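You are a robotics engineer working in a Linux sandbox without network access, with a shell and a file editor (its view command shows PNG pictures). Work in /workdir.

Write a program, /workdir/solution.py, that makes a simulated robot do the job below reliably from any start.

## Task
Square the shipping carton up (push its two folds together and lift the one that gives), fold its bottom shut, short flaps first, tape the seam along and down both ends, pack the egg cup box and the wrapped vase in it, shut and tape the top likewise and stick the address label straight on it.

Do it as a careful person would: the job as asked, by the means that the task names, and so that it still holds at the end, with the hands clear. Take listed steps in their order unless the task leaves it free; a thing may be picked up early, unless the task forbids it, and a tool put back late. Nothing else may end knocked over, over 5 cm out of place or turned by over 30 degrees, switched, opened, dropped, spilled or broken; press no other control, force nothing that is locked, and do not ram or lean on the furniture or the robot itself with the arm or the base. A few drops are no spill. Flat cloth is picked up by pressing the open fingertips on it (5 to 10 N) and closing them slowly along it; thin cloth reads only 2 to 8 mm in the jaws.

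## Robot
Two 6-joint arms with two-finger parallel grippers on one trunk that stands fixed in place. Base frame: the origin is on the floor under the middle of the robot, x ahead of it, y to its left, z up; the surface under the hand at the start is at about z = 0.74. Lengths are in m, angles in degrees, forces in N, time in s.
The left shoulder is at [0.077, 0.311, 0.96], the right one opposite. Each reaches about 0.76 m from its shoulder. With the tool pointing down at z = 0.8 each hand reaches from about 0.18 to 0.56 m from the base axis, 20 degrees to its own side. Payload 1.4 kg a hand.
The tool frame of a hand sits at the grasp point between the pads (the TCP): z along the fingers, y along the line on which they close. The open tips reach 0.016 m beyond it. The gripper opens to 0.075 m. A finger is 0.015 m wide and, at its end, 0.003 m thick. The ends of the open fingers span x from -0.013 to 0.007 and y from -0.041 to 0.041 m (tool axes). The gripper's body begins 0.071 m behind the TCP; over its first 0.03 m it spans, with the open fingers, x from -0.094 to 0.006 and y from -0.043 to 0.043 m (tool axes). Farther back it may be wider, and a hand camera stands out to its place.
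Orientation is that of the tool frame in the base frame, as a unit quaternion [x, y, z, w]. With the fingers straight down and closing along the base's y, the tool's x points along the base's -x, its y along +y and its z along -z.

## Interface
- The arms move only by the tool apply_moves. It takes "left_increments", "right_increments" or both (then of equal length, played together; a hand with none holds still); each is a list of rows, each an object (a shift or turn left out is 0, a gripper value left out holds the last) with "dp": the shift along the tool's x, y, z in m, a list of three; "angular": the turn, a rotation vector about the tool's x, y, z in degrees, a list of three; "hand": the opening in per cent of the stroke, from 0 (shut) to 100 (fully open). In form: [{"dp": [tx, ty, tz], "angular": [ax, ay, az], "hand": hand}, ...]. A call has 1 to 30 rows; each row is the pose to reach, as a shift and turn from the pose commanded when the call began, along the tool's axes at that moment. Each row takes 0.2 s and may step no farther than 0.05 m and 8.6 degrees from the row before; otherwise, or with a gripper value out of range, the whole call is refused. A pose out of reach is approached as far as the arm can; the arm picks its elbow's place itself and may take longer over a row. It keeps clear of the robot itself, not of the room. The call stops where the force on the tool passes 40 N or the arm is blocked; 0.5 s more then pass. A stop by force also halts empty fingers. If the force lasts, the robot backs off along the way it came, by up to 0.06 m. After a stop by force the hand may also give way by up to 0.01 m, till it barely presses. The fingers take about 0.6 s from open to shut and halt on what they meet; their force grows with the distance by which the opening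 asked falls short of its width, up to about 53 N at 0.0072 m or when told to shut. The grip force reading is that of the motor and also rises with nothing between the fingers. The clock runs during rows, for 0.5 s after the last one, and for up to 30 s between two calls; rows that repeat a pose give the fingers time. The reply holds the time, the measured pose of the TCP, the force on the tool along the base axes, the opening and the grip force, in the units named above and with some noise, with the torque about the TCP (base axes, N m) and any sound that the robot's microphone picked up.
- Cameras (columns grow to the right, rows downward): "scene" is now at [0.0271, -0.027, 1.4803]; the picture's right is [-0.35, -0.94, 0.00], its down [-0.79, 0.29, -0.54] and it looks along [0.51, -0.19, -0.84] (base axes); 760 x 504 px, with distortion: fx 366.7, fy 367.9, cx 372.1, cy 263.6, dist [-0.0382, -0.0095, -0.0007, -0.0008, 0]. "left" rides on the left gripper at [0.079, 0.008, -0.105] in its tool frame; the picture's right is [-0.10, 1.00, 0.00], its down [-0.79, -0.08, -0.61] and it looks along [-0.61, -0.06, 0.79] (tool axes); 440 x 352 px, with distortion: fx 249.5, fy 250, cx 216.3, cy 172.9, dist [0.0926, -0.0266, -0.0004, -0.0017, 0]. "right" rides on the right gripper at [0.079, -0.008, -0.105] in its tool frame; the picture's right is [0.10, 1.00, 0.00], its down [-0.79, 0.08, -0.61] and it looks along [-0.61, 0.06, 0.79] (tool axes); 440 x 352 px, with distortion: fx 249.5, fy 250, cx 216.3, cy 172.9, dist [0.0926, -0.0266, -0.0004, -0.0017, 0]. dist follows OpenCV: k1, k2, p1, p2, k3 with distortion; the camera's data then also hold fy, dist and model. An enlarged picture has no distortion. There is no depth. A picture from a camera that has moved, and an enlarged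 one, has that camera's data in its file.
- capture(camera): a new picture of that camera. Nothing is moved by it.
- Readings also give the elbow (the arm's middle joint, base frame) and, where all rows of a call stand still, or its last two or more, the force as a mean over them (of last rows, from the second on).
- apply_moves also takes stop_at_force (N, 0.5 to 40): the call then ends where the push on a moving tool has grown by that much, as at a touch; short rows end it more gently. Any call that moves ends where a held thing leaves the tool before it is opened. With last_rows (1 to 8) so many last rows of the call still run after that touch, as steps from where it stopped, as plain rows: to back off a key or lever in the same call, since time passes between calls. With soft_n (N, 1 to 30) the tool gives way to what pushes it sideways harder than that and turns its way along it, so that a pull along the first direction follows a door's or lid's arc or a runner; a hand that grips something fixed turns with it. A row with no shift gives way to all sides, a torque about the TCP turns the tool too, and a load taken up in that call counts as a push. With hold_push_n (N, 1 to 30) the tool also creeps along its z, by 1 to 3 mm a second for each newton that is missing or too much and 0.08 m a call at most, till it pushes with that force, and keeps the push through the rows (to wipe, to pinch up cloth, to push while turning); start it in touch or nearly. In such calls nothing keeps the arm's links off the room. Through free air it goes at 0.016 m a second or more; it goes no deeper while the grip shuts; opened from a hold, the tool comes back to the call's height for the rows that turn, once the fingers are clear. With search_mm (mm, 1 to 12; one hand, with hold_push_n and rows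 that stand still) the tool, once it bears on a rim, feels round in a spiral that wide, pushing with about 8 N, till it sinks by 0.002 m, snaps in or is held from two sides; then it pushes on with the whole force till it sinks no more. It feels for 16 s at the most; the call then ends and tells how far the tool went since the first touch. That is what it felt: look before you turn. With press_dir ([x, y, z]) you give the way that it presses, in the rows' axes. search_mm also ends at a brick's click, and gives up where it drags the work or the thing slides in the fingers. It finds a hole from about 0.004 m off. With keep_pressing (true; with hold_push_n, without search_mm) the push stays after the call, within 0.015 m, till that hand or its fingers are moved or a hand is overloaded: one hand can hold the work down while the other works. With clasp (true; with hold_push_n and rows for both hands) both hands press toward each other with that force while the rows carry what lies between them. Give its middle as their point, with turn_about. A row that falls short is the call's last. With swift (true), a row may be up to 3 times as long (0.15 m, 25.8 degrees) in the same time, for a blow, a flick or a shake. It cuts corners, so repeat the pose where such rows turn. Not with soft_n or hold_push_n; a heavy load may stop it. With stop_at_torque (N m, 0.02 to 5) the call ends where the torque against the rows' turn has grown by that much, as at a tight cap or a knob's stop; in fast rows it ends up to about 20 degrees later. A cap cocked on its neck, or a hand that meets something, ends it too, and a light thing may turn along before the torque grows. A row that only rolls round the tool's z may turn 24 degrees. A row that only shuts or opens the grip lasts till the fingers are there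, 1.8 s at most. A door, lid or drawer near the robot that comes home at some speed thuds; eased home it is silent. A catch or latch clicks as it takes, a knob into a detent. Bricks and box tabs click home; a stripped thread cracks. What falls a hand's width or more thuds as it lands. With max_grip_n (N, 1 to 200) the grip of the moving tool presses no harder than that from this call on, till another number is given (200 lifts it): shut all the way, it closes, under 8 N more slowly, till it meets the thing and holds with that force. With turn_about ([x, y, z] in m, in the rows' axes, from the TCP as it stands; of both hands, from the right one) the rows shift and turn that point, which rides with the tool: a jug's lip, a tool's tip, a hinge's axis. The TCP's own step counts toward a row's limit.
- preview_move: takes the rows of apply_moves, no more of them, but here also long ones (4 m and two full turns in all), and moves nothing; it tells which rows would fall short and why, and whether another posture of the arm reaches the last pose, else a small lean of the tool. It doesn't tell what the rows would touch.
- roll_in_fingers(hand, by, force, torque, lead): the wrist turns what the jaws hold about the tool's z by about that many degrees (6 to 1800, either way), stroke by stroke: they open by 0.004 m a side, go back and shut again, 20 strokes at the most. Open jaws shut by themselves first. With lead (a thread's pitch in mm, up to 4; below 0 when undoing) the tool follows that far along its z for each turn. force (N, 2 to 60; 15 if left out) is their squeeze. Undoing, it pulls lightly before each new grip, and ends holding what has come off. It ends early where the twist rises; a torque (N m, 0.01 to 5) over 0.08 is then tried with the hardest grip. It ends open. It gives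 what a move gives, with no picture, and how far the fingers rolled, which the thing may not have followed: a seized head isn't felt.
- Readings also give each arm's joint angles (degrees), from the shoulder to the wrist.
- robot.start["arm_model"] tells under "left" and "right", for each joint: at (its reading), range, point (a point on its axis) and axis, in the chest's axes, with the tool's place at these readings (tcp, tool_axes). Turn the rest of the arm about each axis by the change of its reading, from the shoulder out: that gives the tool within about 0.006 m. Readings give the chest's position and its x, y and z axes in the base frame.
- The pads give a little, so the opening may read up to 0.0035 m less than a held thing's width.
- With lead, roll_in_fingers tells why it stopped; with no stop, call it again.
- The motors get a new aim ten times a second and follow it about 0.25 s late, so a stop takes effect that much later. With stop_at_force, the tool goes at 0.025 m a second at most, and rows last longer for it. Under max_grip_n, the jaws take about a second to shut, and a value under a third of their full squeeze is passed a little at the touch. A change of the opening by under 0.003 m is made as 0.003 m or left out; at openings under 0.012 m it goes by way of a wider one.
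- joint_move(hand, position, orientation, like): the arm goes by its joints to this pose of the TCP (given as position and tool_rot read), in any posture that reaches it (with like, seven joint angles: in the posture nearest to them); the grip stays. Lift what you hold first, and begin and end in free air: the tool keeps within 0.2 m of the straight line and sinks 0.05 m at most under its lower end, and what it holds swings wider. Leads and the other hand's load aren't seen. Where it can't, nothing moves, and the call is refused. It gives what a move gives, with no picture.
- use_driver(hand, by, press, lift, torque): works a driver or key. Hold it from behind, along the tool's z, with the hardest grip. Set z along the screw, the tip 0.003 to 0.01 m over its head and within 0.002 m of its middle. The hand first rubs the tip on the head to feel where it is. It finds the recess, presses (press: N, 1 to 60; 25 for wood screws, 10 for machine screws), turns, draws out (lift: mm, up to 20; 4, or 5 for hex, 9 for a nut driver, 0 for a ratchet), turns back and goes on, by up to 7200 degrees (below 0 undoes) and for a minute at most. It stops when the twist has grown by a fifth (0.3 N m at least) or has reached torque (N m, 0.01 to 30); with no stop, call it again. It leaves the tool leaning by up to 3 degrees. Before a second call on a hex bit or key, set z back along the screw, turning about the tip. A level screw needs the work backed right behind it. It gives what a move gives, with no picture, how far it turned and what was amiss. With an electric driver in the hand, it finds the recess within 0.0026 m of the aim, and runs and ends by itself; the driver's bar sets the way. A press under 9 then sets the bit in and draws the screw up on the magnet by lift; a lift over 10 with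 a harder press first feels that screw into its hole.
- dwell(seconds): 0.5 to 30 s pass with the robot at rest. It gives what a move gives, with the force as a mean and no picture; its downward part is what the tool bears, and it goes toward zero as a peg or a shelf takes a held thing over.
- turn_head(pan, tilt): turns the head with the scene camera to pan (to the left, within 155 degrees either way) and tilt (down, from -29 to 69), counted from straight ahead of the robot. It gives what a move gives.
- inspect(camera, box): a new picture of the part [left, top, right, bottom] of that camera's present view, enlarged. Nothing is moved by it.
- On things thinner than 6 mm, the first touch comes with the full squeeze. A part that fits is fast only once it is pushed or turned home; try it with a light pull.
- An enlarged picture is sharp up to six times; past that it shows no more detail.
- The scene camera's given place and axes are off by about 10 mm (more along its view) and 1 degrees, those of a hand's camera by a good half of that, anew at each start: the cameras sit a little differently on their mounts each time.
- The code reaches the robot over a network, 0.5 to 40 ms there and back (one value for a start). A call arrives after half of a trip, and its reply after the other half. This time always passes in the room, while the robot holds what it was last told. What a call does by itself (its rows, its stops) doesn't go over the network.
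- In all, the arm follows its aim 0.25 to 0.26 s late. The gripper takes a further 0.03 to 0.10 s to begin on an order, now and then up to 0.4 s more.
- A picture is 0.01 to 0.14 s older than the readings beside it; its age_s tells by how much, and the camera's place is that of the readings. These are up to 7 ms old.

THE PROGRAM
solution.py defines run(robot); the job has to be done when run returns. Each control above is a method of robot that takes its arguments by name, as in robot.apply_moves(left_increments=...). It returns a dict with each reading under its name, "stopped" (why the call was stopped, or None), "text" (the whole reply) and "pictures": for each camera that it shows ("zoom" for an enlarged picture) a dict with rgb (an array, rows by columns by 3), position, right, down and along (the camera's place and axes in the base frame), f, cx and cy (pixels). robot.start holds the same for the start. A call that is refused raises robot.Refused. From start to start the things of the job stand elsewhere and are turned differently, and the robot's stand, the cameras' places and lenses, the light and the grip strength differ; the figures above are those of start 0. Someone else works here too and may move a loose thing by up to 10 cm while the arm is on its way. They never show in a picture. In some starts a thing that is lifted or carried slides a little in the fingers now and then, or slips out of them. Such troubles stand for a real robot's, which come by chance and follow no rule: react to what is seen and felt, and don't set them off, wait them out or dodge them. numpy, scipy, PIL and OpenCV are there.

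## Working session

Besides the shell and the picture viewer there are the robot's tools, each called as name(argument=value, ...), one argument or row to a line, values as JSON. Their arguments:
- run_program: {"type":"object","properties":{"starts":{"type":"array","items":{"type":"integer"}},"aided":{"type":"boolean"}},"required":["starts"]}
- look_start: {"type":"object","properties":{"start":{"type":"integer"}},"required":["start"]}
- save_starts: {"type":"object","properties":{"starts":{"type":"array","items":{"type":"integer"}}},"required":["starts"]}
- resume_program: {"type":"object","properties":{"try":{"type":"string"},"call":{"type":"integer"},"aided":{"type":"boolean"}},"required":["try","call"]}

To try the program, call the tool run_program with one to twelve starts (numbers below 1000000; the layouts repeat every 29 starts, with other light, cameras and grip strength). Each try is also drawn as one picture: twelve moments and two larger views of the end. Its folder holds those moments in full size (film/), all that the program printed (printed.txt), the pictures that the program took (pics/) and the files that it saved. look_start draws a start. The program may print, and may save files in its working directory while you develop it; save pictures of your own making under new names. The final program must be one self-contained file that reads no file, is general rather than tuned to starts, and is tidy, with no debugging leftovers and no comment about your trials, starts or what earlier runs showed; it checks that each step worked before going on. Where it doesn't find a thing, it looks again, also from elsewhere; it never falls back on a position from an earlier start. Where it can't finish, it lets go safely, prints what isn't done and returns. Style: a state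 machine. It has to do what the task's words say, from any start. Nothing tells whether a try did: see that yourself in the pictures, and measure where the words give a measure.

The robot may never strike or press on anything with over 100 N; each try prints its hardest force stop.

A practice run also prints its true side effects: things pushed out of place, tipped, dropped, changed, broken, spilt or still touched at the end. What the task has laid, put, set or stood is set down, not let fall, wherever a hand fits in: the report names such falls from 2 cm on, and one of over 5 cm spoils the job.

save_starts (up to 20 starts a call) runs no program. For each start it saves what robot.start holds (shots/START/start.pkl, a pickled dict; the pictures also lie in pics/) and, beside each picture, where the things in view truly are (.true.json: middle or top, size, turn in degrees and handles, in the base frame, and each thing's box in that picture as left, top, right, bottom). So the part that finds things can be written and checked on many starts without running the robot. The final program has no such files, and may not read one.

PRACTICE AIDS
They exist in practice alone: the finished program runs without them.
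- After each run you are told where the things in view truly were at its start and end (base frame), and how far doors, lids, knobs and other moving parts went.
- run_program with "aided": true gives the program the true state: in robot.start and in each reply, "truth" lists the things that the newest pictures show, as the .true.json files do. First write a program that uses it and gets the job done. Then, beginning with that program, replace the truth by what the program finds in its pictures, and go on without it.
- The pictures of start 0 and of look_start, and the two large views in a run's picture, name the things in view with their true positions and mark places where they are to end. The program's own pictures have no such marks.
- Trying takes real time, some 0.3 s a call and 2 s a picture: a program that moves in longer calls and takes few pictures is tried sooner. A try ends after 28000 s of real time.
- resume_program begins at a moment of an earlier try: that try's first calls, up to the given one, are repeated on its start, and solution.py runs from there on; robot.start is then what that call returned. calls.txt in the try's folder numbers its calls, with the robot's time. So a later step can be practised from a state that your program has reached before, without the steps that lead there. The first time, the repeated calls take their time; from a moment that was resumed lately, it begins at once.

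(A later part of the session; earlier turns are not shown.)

run_program(
  starts=[0,15],
  aided=true,
)

```text
start 0: the program ran to its end; ended at 256 s after 205 calls; force stops 1, the hardest at 40 N; side effects: none; picture: runs/102_start0/film.png
truly, at the start (base frame, m): shipping carton middle [0.418, -0.008, 0.742], turned -100.0 degrees; egg cup box middle [0.435, 0.176, 0.763], turned -57.0 degrees; shipping carton inside top [0.372, 0.001, 0.813], turned -100.0 degrees; wrapped vase middle [0.605, 0.137, 0.762], turned 7.0 degrees; address label middle [0.317, -0.351, 0.815], turned -76.0 degrees; shipping carton back bottom flap middle [0.305, -0.129, 0.751], turned to 0.0 degrees (shut 90.0, open 0.0); shipping carton back wall middle [0.393, -0.146, 0.751], turned to 178.0 degrees (shut 90.0, open 0.0); shipping carton front bottom flap middle [0.331, 0.008, 0.742], turned to 0.0 degrees (shut 90.0, open 0.0); shipping carton left bottom flap middle [0.34, 0.037, 0.748], turned to 0.0 degrees (shut 90.0, open 0.0); shipping carton back top flap middle [0.48, -0.162, 0.751], turned to 0.0 degrees (shut 90.0, open 0.0); label feeder middle [0.342, -0.344, 0.777], turned -76.0 degrees; shipping carton left wall middle [0.424, 0.022, 0.748], turned to 2.0 degrees (shut 90.0, open 0.0); shipping carton front top flap middle [0.506, -0.024, 0.742], turned to 0.0 degrees (shut 90.0, open 0.0); shipping carton left top flap middle [0.507, 0.006, 0.748], turned to 0.0 degrees (shut 90.0, open 0.0); red tape gun middle [0.593, -0.413, 0.769], turned 114.0 degrees
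truly, at the end (base frame, m): shipping carton middle [0.421, 0.172, 0.742], turned -92.0 degrees; egg cup box middle [0.313, 0.583, 0.763], turned 41.0 degrees; shipping carton inside top [0.374, 0.173, 0.813], turned -92.0 degrees; wrapped vase middle [0.415, 0.487, 0.762], turned 41.0 degrees; address label middle [0.317, -0.351, 0.815], turned -76.0 degrees; label feeder middle [0.342, -0.344, 0.777], turned -76.0 degrees; shipping carton left bottom flap middle [0.337, 0.204, 0.748], turned to -0.1 degrees (shut 90.0, open 0.0); shipping carton left wall middle [0.422, 0.202, 0.748], turned to 2.0 degrees (shut 90.0, open 0.0); shipping carton front bottom flap middle [0.332, 0.174, 0.742], turned to 0.5 degrees (shut 90.0, open 0.0); shipping carton left top flap middle [0.507, 0.199, 0.748], turned to 0.0 degrees (shut 90.0, open 0.0); red tape gun middle [0.593, -0.413, 0.769], turned 114.0 degrees; shipping carton front top flap middle [0.509, 0.169, 0.742], turned to 0.1 degrees (shut 90.0, open 0.0); shipping carton back bottom flap middle [0.327, 0.035, 0.751], turned to 0.0 degrees (shut 90.0, open 0.0); shipping carton back wall middle [0.416, 0.032, 0.751], turned to 178.0 degrees (shut 90.0, open 0.0); shipping carton right wall middle [0.415, 0.001, 0.744], turned to 2.0 degrees (shut 90.0, open 0.0); shipping carton back top flap middle [0.505, 0.029, 0.751], turned to 0.0 degrees (shut 90.0, open 0.0)
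truly, parts that move: shipping carton back bottom flap turns from 90 (shut) to 0 (open) degrees: 0 at the start, 0 to 0 on the way, 0 at the end; shipping carton back wall turns from 90 (shut) to 0 (open) degrees: 178 at the start, 178 to 178 on the way, 178 at the end; shipping carton front bottom flap turns from 90 (shut) to 0 (open) degrees: 0 at the start, 0 to 0.5 on the way, 0.5 at the end; shipping carton left bottom flap turns from 90 (shut) to 0 (open) degrees: 0 at the start, -0.1 to 0 on the way, -0.1 at the end; shipping carton back top flap turns from 90 (shut) to 0 (open) degrees: 0 at the start, 0 to 0 on the way, 0 at the end; shipping carton left wall turns from 90 (shut) to 0 (open) degrees: 2 at the start, 2 to 2 on the way, 2 at the end; shipping carton front top flap turns from 90 (shut) to 0 (open) degrees: 0 at the start, 0 to 0.1 on the way, 0.1 at the end; shipping carton left top flap turns from 90 (shut) to 0 (open) degrees: 0 at the start, 0 to 0 on the way, 0 at the end
Trouble while trying to push the carton open: the move was stopped: stopped in row 4 (left hand): the force on the tool passed its limit at 40 N (the readings are from after the stop); the commanded pose is now the measured one.
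 SURVEY@0 CLEAR@39 CLEAR@63 OPEN_UP@81 OPEN_UP@121 OPEN_UP@145 OPEN_UP@169 -> OPEN_UP 205 334s lw=2 front [0.421, 0.172, 0.742] -92/0

start 15: the program ran to its end; ended at 295 s after 242 calls; force stops 0; side effects: none; picture: runs/102_start15/film.png
truly, at the start (base frame, m): shipping carton middle [0.42, -0.001, 0.742], turned -103.0 degrees; egg cup box middle [0.478, 0.163, 0.763], turned -175.0 degrees; shipping carton inside top [0.374, 0.01, 0.813], turned -103.0 degrees; wrapped vase middle [0.602, 0.184, 0.762], turned 80.0 degrees; address label middle [0.362, -0.315, 0.815], turned -98.0 degrees; shipping carton back bottom flap middle [0.302, -0.117, 0.751], turned to 0.0 degrees (shut 90.0, open 0.0); shipping carton back wall middle [0.388, -0.137, 0.751], turned to 178.0 degrees (shut 90.0, open 0.0); shipping carton front bottom flap middle [0.334, 0.02, 0.742], turned to 0.0 degrees (shut 90.0, open 0.0); shipping carton left bottom flap middle [0.344, 0.048, 0.748], turned to 0.0 degrees (shut 90.0, open 0.0); shipping carton back top flap middle [0.475, -0.157, 0.751], turned to 0.0 degrees (shut 90.0, open 0.0); shipping carton left wall middle [0.427, 0.029, 0.748], turned to 2.0 degrees (shut 90.0, open 0.0); label feeder middle [0.388, -0.319, 0.777], turned -98.0 degrees; shipping carton front top flap middle [0.507, -0.021, 0.742], turned to 0.0 degrees (shut 90.0, open 0.0); shipping carton left top flap middle [0.51, 0.01, 0.748], turned to 0.0 degrees (shut 90.0, open 0.0); red tape gun middle [0.562, -0.418, 0.769], turned 102.0 degrees
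truly, at the end (base frame, m): shipping carton middle [0.411, 0.166, 0.742], turned -90.0 degrees; egg cup box middle [0.312, 0.575, 0.763], turned -139.0 degrees; shipping carton inside top [0.364, 0.166, 0.813], turned -90.0 degrees; wrapped vase middle [0.418, 0.484, 0.762], turned 41.0 degrees; address label middle [0.362, -0.315, 0.815], turned -98.0 degrees; label feeder middle [0.388, -0.319, 0.777], turned -98.0 degrees; shipping carton left bottom flap middle [0.326, 0.196, 0.748], turned to 0.0 degrees (shut 90.0, open 0.0); shipping carton left wall middle [0.411, 0.196, 0.748], turned to 2.0 degrees (shut 90.0, open 0.0); shipping carton front bottom flap middle [0.322, 0.166, 0.742], turned to 0.2 degrees (shut 90.0, open 0.0); red tape gun middle [0.562, -0.418, 0.769], turned 102.0 degrees; shipping carton left top flap middle [0.496, 0.196, 0.748], turned to -0.1 degrees (shut 90.0, open 0.0); shipping carton front top flap middle [0.5, 0.166, 0.742], turned to 0.6 degrees (shut 90.0, open 0.0); shipping carton back bottom flap middle [0.322, 0.026, 0.751], turned to -0.1 degrees (shut 90.0, open 0.0); shipping carton back wall middle [0.411, 0.026, 0.751], turned to 178.0 degrees (shut 90.0, open 0.0); shipping carton right wall middle [0.411, -0.004, 0.744], turned to 2.0 degrees (shut 90.0, open 0.0); shipping carton back top flap middle [0.5, 0.026, 0.75], turned to 0.2 degrees (shut 90.0, open 0.0)
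truly, parts that move: shipping carton back bottom flap turns from 90 (shut) to 0 (open) degrees: 0 at the start, -0.3 to 0.2 on the way, -0.1 at the end; shipping carton back wall turns from 90 (shut) to 0 (open) degrees: 178 at the start, 178 to 178 on the way, 178 at the end; shipping carton front bottom flap turns from 90 (shut) to 0 (open) degrees: 0 at the start, 0 to 0.4 on the way, 0.2 at the end; shipping carton left bottom flap turns from 90 (shut) to 0 (open) degrees: 0 at the start, 0 to 0.1 on the way, 0 at the end; shipping carton back top flap turns from 90 (shut) to 0 (open) degrees: 0 at the start, 0 to 0.2 on the way, 0.2 at the end; shipping carton left wall turns from 90 (shut) to 0 (open) degrees: 2 at the start, 2 to 2 on the way, 2 at the end; shipping carton front top flap turns from 90 (shut) to 0 (open) degrees: 0 at the start, 0 to 0.6 on the way, 0.6 at the end; shipping carton left top flap turns from 90 (shut) to 0 (open) degrees: 0 at the start, -0.1 to 0 on the way, -0.1 at the end
Trouble while trying to move the wares out of the way: the move was stopped: stopped in row 4 (left hand): the held thing left the tool; the commanded pose is now the measured one.
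Trouble while trying to push the carton open: the move was stopped: stopped in row 10 (right hand): the arm was blocked (hand on something outside); the commanded pose is now the measured one.
Trouble while trying to push the carton open: the move was stopped: stopped in row 4 (right hand): the arm was blocked (hand on something outside); the commanded pose is now the measured one.
Trouble while trying to push the carton open: the move was stopped: stopped in row 4 (right hand): the arm was blocked (hand on something outside); the commanded pose is now the measured one.
Trouble while trying to push the carton open: the move was stopped: stopped in row 4 (right hand): the arm was blocked; the commanded pose is now the measured one.
 SURVEY@0 CLEAR@39 CLEAR@62 CLEAR@79 OPEN_UP@101 OPEN_UP@145 OPEN_UP@170 OPEN_UP@207 -> OPEN_UP 242 367s lw=2 front [0.411, 0.166, 0.742] -90/0
```

```bash
cd /workdir; grep "pop_open\|== " runs/102_start0/trace.txt | sed -n '4,42p' | cut -c1-170; grep "pop_open\|== " runs/102_start15/trace.txt | grep ":13[345]" | tail -42 | grep -v "133[0-9]" | cut -c1-170; grep -n "" dev/prog.py | sed -n '1333,1352p' | cut -c1-100
```

```text
== OPEN_UP 81
100 pop_open:1335 | l [0.424,0.278,0.795] d[-2,2,-5] r1 F[-2,-2,0] w0.0 | r [0.405,-0.114,0.809] d[-7,-3,-3] r1 F[-2,0,1] w0.0
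101 pop_open:1336 | l [0.422,0.261,0.76] d[-4,0,0] r1 F[0,0,1] w0.0 | r [0.403,-0.114,0.77] d[-8,-3,-2] r1 F[0,0,0] w0.0
102 pop_open:1337 | l [0.428,0.27,0.772] d[2,1,-2] r0 F[1,0,1] w0.0 | r [0.415,-0.116,0.78] d[5,2,2] r1 F[-1,-1,1] w0.0
103 pop_open:1337 | l [0.426,0.269,0.772] d[0,0,-2] r0 F[2,1,-1] w0.0 | r [0.414,-0.116,0.779] d[4,1,1] r1 F[1,0,0] w0.0
104 pop_open:1337 | r [0.41,-0.117,0.778] d[1,1,0] r0 F[0,0,0] w0.0
105 pop_open:1338 | l [0.425,0.261,0.741] d[-1,0,1] r0 F[0,1,9] w0.0 | r [0.408,-0.11,0.749] d[-3,0,-3] r0 F[-1,0,4] w0.0
106 pop_open:1342 | r [0.408,-0.11,0.749] d[-3,1,-6] r0 F[0,0,0] w0.0
107 pop_open:1343 | r [0.408,-0.111,0.75] d[-3,-1,-1] r1 F[-1,-1,0] w0.0
108 pop_open:1343 | r [0.413,-0.084,0.751] d[0,-2,0] r0 F[-2,-1,0] w0.0
109 pop_open:1344 | l [0.425,0.26,0.742] d[0,-3,2] r0 F[-1,4,11] w0.0 | r [0.413,-0.078,0.752] d[1,4,1] r1 F[2,-3,0] w0.0
110 pop_open:1345 | l [0.425,0.26,0.742] d[0,-4,2] r1 F[0,5,10] w0.0 | r [0.41,-0.075,0.785] d[-3,-1,-5] r1 F[1,-5,-1] w0.0
111 pop_open:1350 | l [0.424,0.257,0.743] d[-2,-7,3] r1 F[0,17,9] w0.0 | r [0.405,-0.071,0.785] d[-8,3,-5] r2 F[2,-17,2] w0.0
112 pop_open:1350 | l [0.424,0.257,0.743] d[-2,-7,3] r1 F[0,16,9] w0.0 | r [0.404,-0.069,0.786] d[-9,5,-4] r3 F[-4,-21,0] w0.0
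113 pop_open:1350 | l [0.424,0.257,0.743] d[-2,-7,3] r1 F[0,16,10] w0.0 | r [0.407,-0.067,0.788] d[-6,6,-2] r3 F[-3,-21,2] w0.0
114 pop_open:1350 | l [0.424,0.257,0.743] d[-2,-7,3] r1 F[0,16,10] w0.0 | r [0.396,-0.072,0.777] d[-16,2,-13] r4 F[1,-17,0] w0.0
115 pop_open:1353 | l [0.425,0.26,0.742] d[-1,-4,2] r1 F[0,7,10] w0.0 | r [0.4,-0.064,0.826] d[-14,-28,-21] r7 F[-1,-13,0] w0.0
116 pop_open:1362 | l [0.425,0.262,0.741] d[0,-2,1] r0 F[1,0,10] w0.0 | r [0.415,-0.081,0.753] d[3,1,2] r1 F[-2,0,0] w0.0
117 pop_open:1363 | l [0.426,0.312,0.779] d[-2,1,-5] r1 F[0,0,-1] w0.0 | r [0.408,-0.124,0.774] d[-1,0,-3] r1 F[2,0,-1] w0.0
118 pop_open:1365 | l [0.433,0.342,0.862] d[4,1,-3] r1 F[0,0,-2] w0.0 | r [0.413,-0.123,0.827] d[3,1,0] r1 F[0,0,-1] w0.0
119 pop_open:1366 | l [0.327,0.358,1.002] d[-3,-2,2] r0 F[1,0,1] w0.0 | r [0.33,-0.36,1.005] d[0,0,5] r1 F[1,-1,0] w0.0
== OPEN_UP 121
125 pop_open:1335 | l [0.423,0.291,0.796] d[-2,2,-4] r1 F[-3,0,0] w0.0 | r [0.408,-0.099,0.807] d[-6,-2,-5] r1 F[-3,0,-1] w0.0
126 pop_open:1336 | l [0.42,0.275,0.759] d[-4,0,-1] r1 F[0,1,1] w0.0 | r [0.407,-0.099,0.766] d[-7,-2,-6] r1 F[0,0,1] w0.0
127 pop_open:1337 | l [0.425,0.282,0.771] d[0,0,-4] r0 F[1,0,-1] w0.0 | r [0.411,-0.104,0.773] d[-2,0,-5] r0 F[0,0,-1] w0.0
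128 pop_open:1337 | l [0.424,0.281,0.774] d[-1,0,-1] r0 F[2,1,0] w0.0 | r [0.415,-0.103,0.779] d[2,1,1] r0 F[0,-1,-2] w0.0
129 pop_open:1338 | l [0.429,0.276,0.742] d[4,1,2] r1 F[0,2,9] w0.0 | r [0.416,-0.096,0.755] d[3,1,3] r1 F[-1,0,1] w0.0
130 pop_open:1342 | r [0.412,-0.098,0.759] d[-2,-1,-1] r1 F[0,0,0] w0.0
131 pop_open:1343 | r [0.416,-0.096,0.76] d[2,1,3] r0 F[2,1,0] w0.0
132 pop_open:1343 | r [0.421,-0.066,0.764] d[6,1,8] r2 F[-1,0,0] w0.0
133 pop_open:1344 | l [0.429,0.274,0.742] d[4,-4,2] r1 F[0,4,10] w0.0 | r [0.425,-0.045,0.769] d[10,23,12] r5 F[1,0,-1] w0.0
134 pop_open:1345 | l [0.429,0.274,0.742] d[4,-4,2] r1 F[1,5,10] w0.0 | r [0.423,-0.027,0.811] d[8,33,16] r7 F[1,1,-1] w0.0
135 pop_open:1350 | l [0.426,0.26,0.743] d[0,0,0] r0 F[0,0,0] w0.0 | r [0.416,-0.0,0.82] d[0,0,0] r0 F[0,0,0] w0.0
== OPEN_UP 145
149 pop_open:1335 | l [0.423,0.297,0.796] d[-1,10,-4] r3 F[-2,-1,0] w0.0 | r [0.408,-0.109,0.808] d[-6,-10,-4] r2 F[-2,0,0] w0.0
150 pop_open:1336 | l [0.42,0.28,0.76] d[-4,8,0] r2 F[-1,0,0] w0.0 | r [0.406,-0.109,0.771] d[-8,-10,-1] r3 F[0,0,1] w0.0
151 pop_open:1337 | l [0.427,0.284,0.773] d[3,3,0] r1 F[-1,0,1] w0.0 | r [0.414,-0.11,0.778] d[1,-4,0] r1 F[-1,-1,1] w0.0
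152 pop_open:1337 | l [0.427,0.282,0.773] d[2,0,0] r0 F[-2,0,1] w0.0 | r [0.414,-0.108,0.778] d[1,-1,0] r1 F[-2,0,2] w0.0
153 pop_open:1338 | l [0.427,0.274,0.741] d[2,2,1] r0 F[-1,2,10] w0.0 | r [0.414,-0.102,0.749] d[0,-2,-3] r0 F[1,-1,4] w0.0
127 pop_open:1343 | r [0.415,-0.111,0.751] d[-2,-1,0] r0 F[0,-1,-1] w0.0
128 pop_open:1343 | r [0.418,-0.083,0.751] d[1,-1,1] r1 F[-2,-1,0] w0.0
129 pop_open:1344 | l [0.418,0.261,0.738] d[3,-3,-2] r1 F[-1,1,7] w0.0 | r [0.419,-0.079,0.751] d[2,2,1] r0 F[2,-4,1] w0.0
130 pop_open:1345 | l [0.418,0.261,0.738] d[3,-3,-2] r1 F[0,2,7] w0.0 | r [0.417,-0.076,0.783] d[0,-3,-6] r1 F[3,-6,-1] w0.0
131 pop_open:1350 | l [0.417,0.257,0.739] d[2,-7,-1] r1 F[-1,15,7] w0.0 | r [0.416,-0.072,0.785] d[-1,1,-4] r0 F[2,-17,1] w0.0
132 pop_open:1350 | l [0.417,0.257,0.739] d[2,-7,-1] r1 F[0,13,7] w0.0 | r [0.417,-0.07,0.787] d[0,3,-2] r2 F[-2,-21,1] w0.0
133 pop_open:1350 | l [0.417,0.257,0.739] d[2,-7,-1] r1 F[-2,14,7] w0.0 | r [0.418,-0.069,0.788] d[1,4,-1] r2 F[-1,-21,2] w0.0
134 pop_open:1350 | l [0.417,0.26,0.74] d[0,0,0] r0 F[0,3,2] w0.0 | r [0.409,-0.079,0.776] d[0,0,0] r0 F[1,-1,-1] w0.0
154 pop_open:1342 | r [0.409,-0.098,0.75] d[-2,-1,-5] r1 F[0,0,-1] w0.0
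155 pop_open:1343 | r [0.409,-0.098,0.75] d[-2,-1,0] r0 F[0,1,0] w0.0
156 pop_open:1343 | r [0.412,-0.066,0.751] d[2,-3,1] r1 F[-1,-2,1] w0.0
157 pop_open:1344 | l [0.416,0.28,0.739] d[6,-2,-1] r2 F[-2,1,4] w0.0 | r [0.414,-0.061,0.751] d[4,2,1] r1 F[1,-4,2] w0.0
158 pop_open:1345 | l [0.416,0.28,0.739] d[6,-3,-1] r2 F[0,1,4] w0.0 | r [0.411,-0.059,0.785] d[0,-4,-4] r1 F[3,-6,0] w0.0
159 pop_open:1350 | l [0.416,0.279,0.74] d[0,0,0] r0 F[0,2,2] w0.0 | r [0.41,-0.06,0.784] d[0,0,0] r0 F[1,-1,-1] w0.0
192 pop_open:1342 | r [0.41,-0.101,0.752] d[-4,-3,-5] r1 F[0,0,0] w0.0
193 pop_open:1343 | r [0.413,-0.098,0.753] d[-1,-1,0] r0 F[0,0,-1] w0.0
194 pop_open:1343 | r [0.419,-0.07,0.756] d[5,-3,4] r1 F[-2,-3,1] w0.0
195 pop_open:1344 | l [0.414,0.275,0.738] d[1,-4,-2] r1 F[-1,1,6] w0.0 | r [0.419,-0.065,0.756] d[5,2,4] r1 F[2,-4,1] w0.0
196 pop_open:1345 | l [0.415,0.274,0.738] d[2,-4,-2] r1 F[0,2,6] w0.0 | r [0.418,-0.063,0.791] d[4,-4,0] r1 F[2,-5,0] w0.0
197 pop_open:1350 | l [0.414,0.274,0.74] d[0,0,0] r0 F[-1,3,2] w0.0 | r [0.415,-0.064,0.788] d[0,0,0] r0 F[-1,-1,0] w0.0
227 pop_open:1342 | r [0.407,-0.102,0.751] d[-7,-2,-5] r1 F[1,0,-1] w0.0
228 pop_open:1343 | r [0.419,-0.097,0.757] d[5,3,4] r1 F[0,0,-1] w0.0
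229 pop_open:1343 | r [0.414,-0.075,0.753] d[0,-5,1] r1 F[-2,-2,1] w0.0
230 pop_open:1344 | l [0.411,0.271,0.738] d[0,-5,-2] r1 F[0,1,7] w0.0 | r [0.416,-0.07,0.754] d[2,0,2] r1 F[1,-5,1] w0.0
231 pop_open:1345 | l [0.41,0.271,0.738] d[0,-5,-2] r1 F[-2,1,6] w0.0 | r [0.413,-0.068,0.786] d[-1,-6,-5] r1 F[1,-5,0] w0.0
232 pop_open:1350 | l [0.41,0.271,0.74] d[0,0,0] r0 F[0,3,2] w0.0 | r [0.411,-0.069,0.784] d[0,0,0] r0 F[0,-2,0] w0.0
1333:
1334:    low, high = flat.at(-0.016), flat.at(LONG + SHORT + 0.016, 0, 0.012)
1335:    rig.fly({left: stop(low - 0.015 * flat.ex + 0.06 * Z), right: pusher(high + 0.06 * Z, 16)})
1336:    rig.move({left: stop(low + 0.02 * Z), right: pusher(high + 0.02 * Z, 16)})
1337:    rig.settle(left, right)
1338:    rig.move({left: stop(low), right: pusher(high, 16)},
1339:             {left: stop(low, push=-8 * Z), right: pusher(high, 16, push=-2 * Z)}, speed=0.03)
1340:    high = at_height(high, right.at(face)[2] + 0.002)
1341:    low = flat.at((left.at(edge) - flat.point) @ flat.ex, 0, high[2] - TABLE - 0.012)
1342:    rig.move({right: pusher(high + 0.004 * Z, 16)}, speed=0.03)
1343:    rig.track({right: pusher(high, 16)}, {right: pusher(upper_fold(low, flat, 4), 16)}, speed=0
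1344:    rig.move(pressing(4, 16, 5))
1345:    rig.move(pressing(20, 16, 6), speed=0.04)
1346:    lifted = right.at(face)[2]
1347:    if lifted < TABLE + 0.025:
1348:        raise Trouble("the fold does not lift")
1349:    for lean in (16, 9, 2, 22):
1350:        rig.move(pressing(20, lean, 21), turn=10)
1351:        if right.at(face)[2] > lifted + 0.008:
1352:            break
```

```bash
cd /workdir; cat dev/x_pop.py; tail -c 1800 runs/096_start*/printed.txt; grep -B3 -A12 "recover" runs/102_start15/trace.txt | head -24 | cut -c1-150
```

```text
left,right=rig.arms; flat=eyes.find_flat(); face=np.array([0,0.005,0.008])
def trial(pl,w,F=21):
    global flat
    edge=np.array([0,0.003+w/2,0.016])
    def stop(point,push=(0,0,0)): return Goal(point,frame(cos(pl)*flat.ex-sin(pl)*Z,x=-flat.ey),w,push,edge)
    def pusher(point,lean=16,push=(0,0,0)): return Goal(point,rot(flat.ey,lean)@aim(flat.yaw+90,80),0,push,face)
    low,high=flat.at(-0.016),flat.at(0.356,0,0.012); rig.relax()
    rig.fly({left:stop(low+0.025*Z),right:pusher(high+0.025*Z)}); rig.settle(left,right)
    rig.move({left:stop(low),right:pusher(high)},{left:stop(low,-8*Z),right:pusher(high,16,-2*Z)},speed=0.03)
    z0=right.at(face)[2]; low=flat.at((left.at(edge)-flat.point)@flat.ex)
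    rig.move({right:pusher(at_height(high,z0+0.006))},speed=0.03)
    C=at_height(low+0.345*flat.ex,z0+0.002)
    rig.track({right:pusher(at_height(high,z0+0.002))},{right:pusher(C)},speed=0.03)
    def both(f,up,lean=16):
        d=unit(0.34*flat.ex+(up+0.005)*Z)
        return {left:stop(low-0.002*flat.ex,0.85*f*d*(1,1,0)-8*Z),right:pusher(C+up*Z,lean,-f*d)}
    rig.move(both(5,0)); C=right.at(face); gap=norm(right.at(face)-left.at(edge))
    rig.move(both(6,0.04),speed=0.04); res=[]
    for lean in(16,10,4,-2,-8):
        rig.move(both(F,0.04,lean),turn=10); eyes.look(flat.centre,0.5); res.append((T['shipping carton left wall']['now'],round(norm(right.at(face)-left.at(edge))*1000,1),round(np.degrees(np.arcsin(-right.axes[:,2]@flat.ex)))))
        if res[-1][0]>8: break
    print(f'L{pl} w{w*1000:.0f} z0 {z0:.4f} gap {gap:.4f} up {(right.at(face)[2]-z0)*1000:.0f}',res,right.at(face)[0].round(3))
    rig.move(both(4,0.04),both(3,0),both(0,0),speed=0.05)
    rig.move({left:stop(low-0.015*flat.ex+0.03*Z),right:pusher(C+0.02*flat.ex+0.01*Z)},{right:pusher(C+0.02*flat.ex+0.03*Z)})
    flat=eyes.find_flat()
    if flat.point[1]>0.28 or abs(flat.yaw+90)>6:
        rig.rest(); drag_flat(rig,flat,np.array([0.41,0.07,TABLE]),-90-flat.yaw); flat=eyes.find_flat()
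for c in [(50,0),(43,0),(35,0),(56,0.003),(50,0.003),(43,0.003),(35,0),(43,0)]:
    try: trial(*c)
    except Trouble as e: print(c,e); rig.withdraw(left,right); flat=eyes.find_flat()
resumed 093_start22/ck172_OPEN_UP_194.5.state
L50 w0 z0 0.7518 gap 0.3386 up 56 [(21.0, 327.3, 18)] 0.411
L43 w0 z0 0.7520 gap 0.3381 up 56 [(24.3, 325.8, 18)] 0.414
L35 w0 z0 0.7520 gap 0.3378 up 63 [(26.2, 324.6, 19)] 0.418
L56 w3 z0 0.7517 gap 0.3405 up 64 [(31.7, 322.7, 20)] 0.414
L50 w3 z0 0.7521 gap 0.3395 up 65 [(35.0, 318.2, 21)] 0.415
L43 w3 z0 0.7520 gap 0.3397 up 59 [(27.7, 325.9, 20)] 0.411
L35 w0 z0 0.7519 gap 0.3364 up 73 [(36.0, 315.5, 22)] 0.415
(43, 0) the right hand is held off its way
    r=f(self,*a,**k)
  File "/workdir/dev/prog.py", line 872, in find_flat
    return self.search("flat carton", guesses, lambda guess: self.measure_tube(guess, free=False))
           ~~~~~~~~~~~^^^^^^^^^^^^^^^^^^^^^^^^^^^^^^^^^^^^^^^^^^^^^^^^^^^^^^^^^^^^^^^^^^^^^^^^^^^^
  File "/workdir/dev/prog.py", line 815, in search
    raise Trouble(f"the {name} is not to be seen")
prog.Trouble: the flat carton is not to be seen

70 take_hold:1203 | l [0.612,0.183,0.76] d[10,-1,6] r2 F[-3,0,-1] w60.0
71 take_hold:1204 | l [0.609,0.184,0.776] d[8,0,6] r2 F[-2,1,1] w49.3
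72 lift:1212 | l [0.602,0.185,0.843] d[0,1,0] r0 F[0,0,-1] w34.6
73 recover:1923 | l [0.602,0.185,0.843] d[0,0,-1] r0 F[3,0,0] w25.6
74 recover:1923 | r [0.209,-0.561,0.999] d[0,0,0] r0 F[0,0,0] w0.0
75 recover:1923 | l [0.6,0.185,0.88] d[3,0,-3] r1 F[1,0,0] w0.0
76 recover:1923 | r [0.202,-0.546,1.033] d[1,0,0] r1 F[0,0,-2] w0.0
77 recover:1923 | l [0.331,0.358,1.005] d[1,-2,5] r1 F[1,-1,2] w0.0 | r [0.329,-0.361,1.001] d[-1,-1,1] r0 F[1,-1,1] w0.0
== CLEAR 79
80 clear:1939 | l [0.211,0.562,1.0] d[1,2,0] r1 F[-1,-1,-1] w0.0
82 find_item ([0.603, 0.185], 78) wrapped vase err [-1.0, 2.0] -1.1
83 take_hold:1185 | l [0.582,0.167,0.868] d[-2,-2,5] r1 F[-5,1,-1] w74.9
84 take_hold:1186 | l [0.585,0.168,0.883] d[2,-1,4] r1 F[-2,0,0] w74.9
85 take_hold:1186 | l [0.583,0.169,0.873] d[1,0,-6] r0 F[3,-1,0] w74.9
86 take_hold:1186 | l [0.578,0.17,0.871] d[-4,1,-8] r1 F[0,0,-1] w74.9
87 item_under ([0.606, 0.183], 79) wrapped vase err [2.0, 0.0] -0.4
88 take_hold:1198 | l [0.594,0.188,0.795] d[-4,2,-4] r1 F[-1,-1,0] w74.9
89 take_hold:1199 | l [0.595,0.187,0.812] d[-2,1,-2] r1 F[-3,0,-1] w74.9
90 take_hold:1200 | l [0.608,0.185,0.756] d[3,1,2] r1 F[-1,0,0] w74.9
91 take_hold:1203 | l [0.608,0.184,0.755] d[4,0,1] r1 F[-1,1,1] w59.9
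--
132 pop_open:1350 | l [0.417,0.257,0.739] d[2,-7,-1] r1 F[0,13,7] w0.0 | r [0.417,-0.07,0.787] d[0,3,-2] r2 F[-2,-21,1] w0.0
133 pop_open:1350 | l [0.417,0.257,0.739] d[2,-7,-1] r1 F[-2,14,7] w0.0 | r [0.418,-0.069,0.788] d[1,4,-1] r2 F[-1,-21,2] w0.0
134 pop_open:1350 | l [0.417,0.26,0.74] d[0,0,0] r0 F[0,3,2] w0.0 | r [0.409,-0.079,0.776] d[0,0,0] r0 F[1,-1,-1] w0.0
```

```bash
cd /workdir; ls dev dev/src; wc -l dev/src/*
```

```text
dev:
__pycache__
build.sh
caltest.py
cfg.json
clear.py
d.sh
dry.py
drytest.py
exp.py
harness.py
kin.py
layouts.py
lib.py
lib_old.py
mont.py
ms.sh
pics.py
prog.py
src
steps0.py
steps1.py
steps2.py
steps3.py
stiff.py
vis.py
x_body.py
x_gun.py
x_gun2.py
x_pop.py

dev/src:
10_geometry.py
20_arm.py
30_rig.py
40_vision.py
45_things.py
48_eyes.py
50_wares.py
55_square.py
60_flaps.py
70_tape.py
80_label.py
90_job.py
   98 dev/src/10_geometry.py
  195 dev/src/20_arm.py
  199 dev/src/30_rig.py
  164 dev/src/40_vision.py
  149 dev/src/45_things.py
  308 dev/src/48_eyes.py
  166 dev/src/50_wares.py
  174 dev/src/55_square.py
  127 dev/src/60_flaps.py
  216 dev/src/70_tape.py
   81 dev/src/80_label.py
  223 dev/src/90_job.py
 2100 total
```

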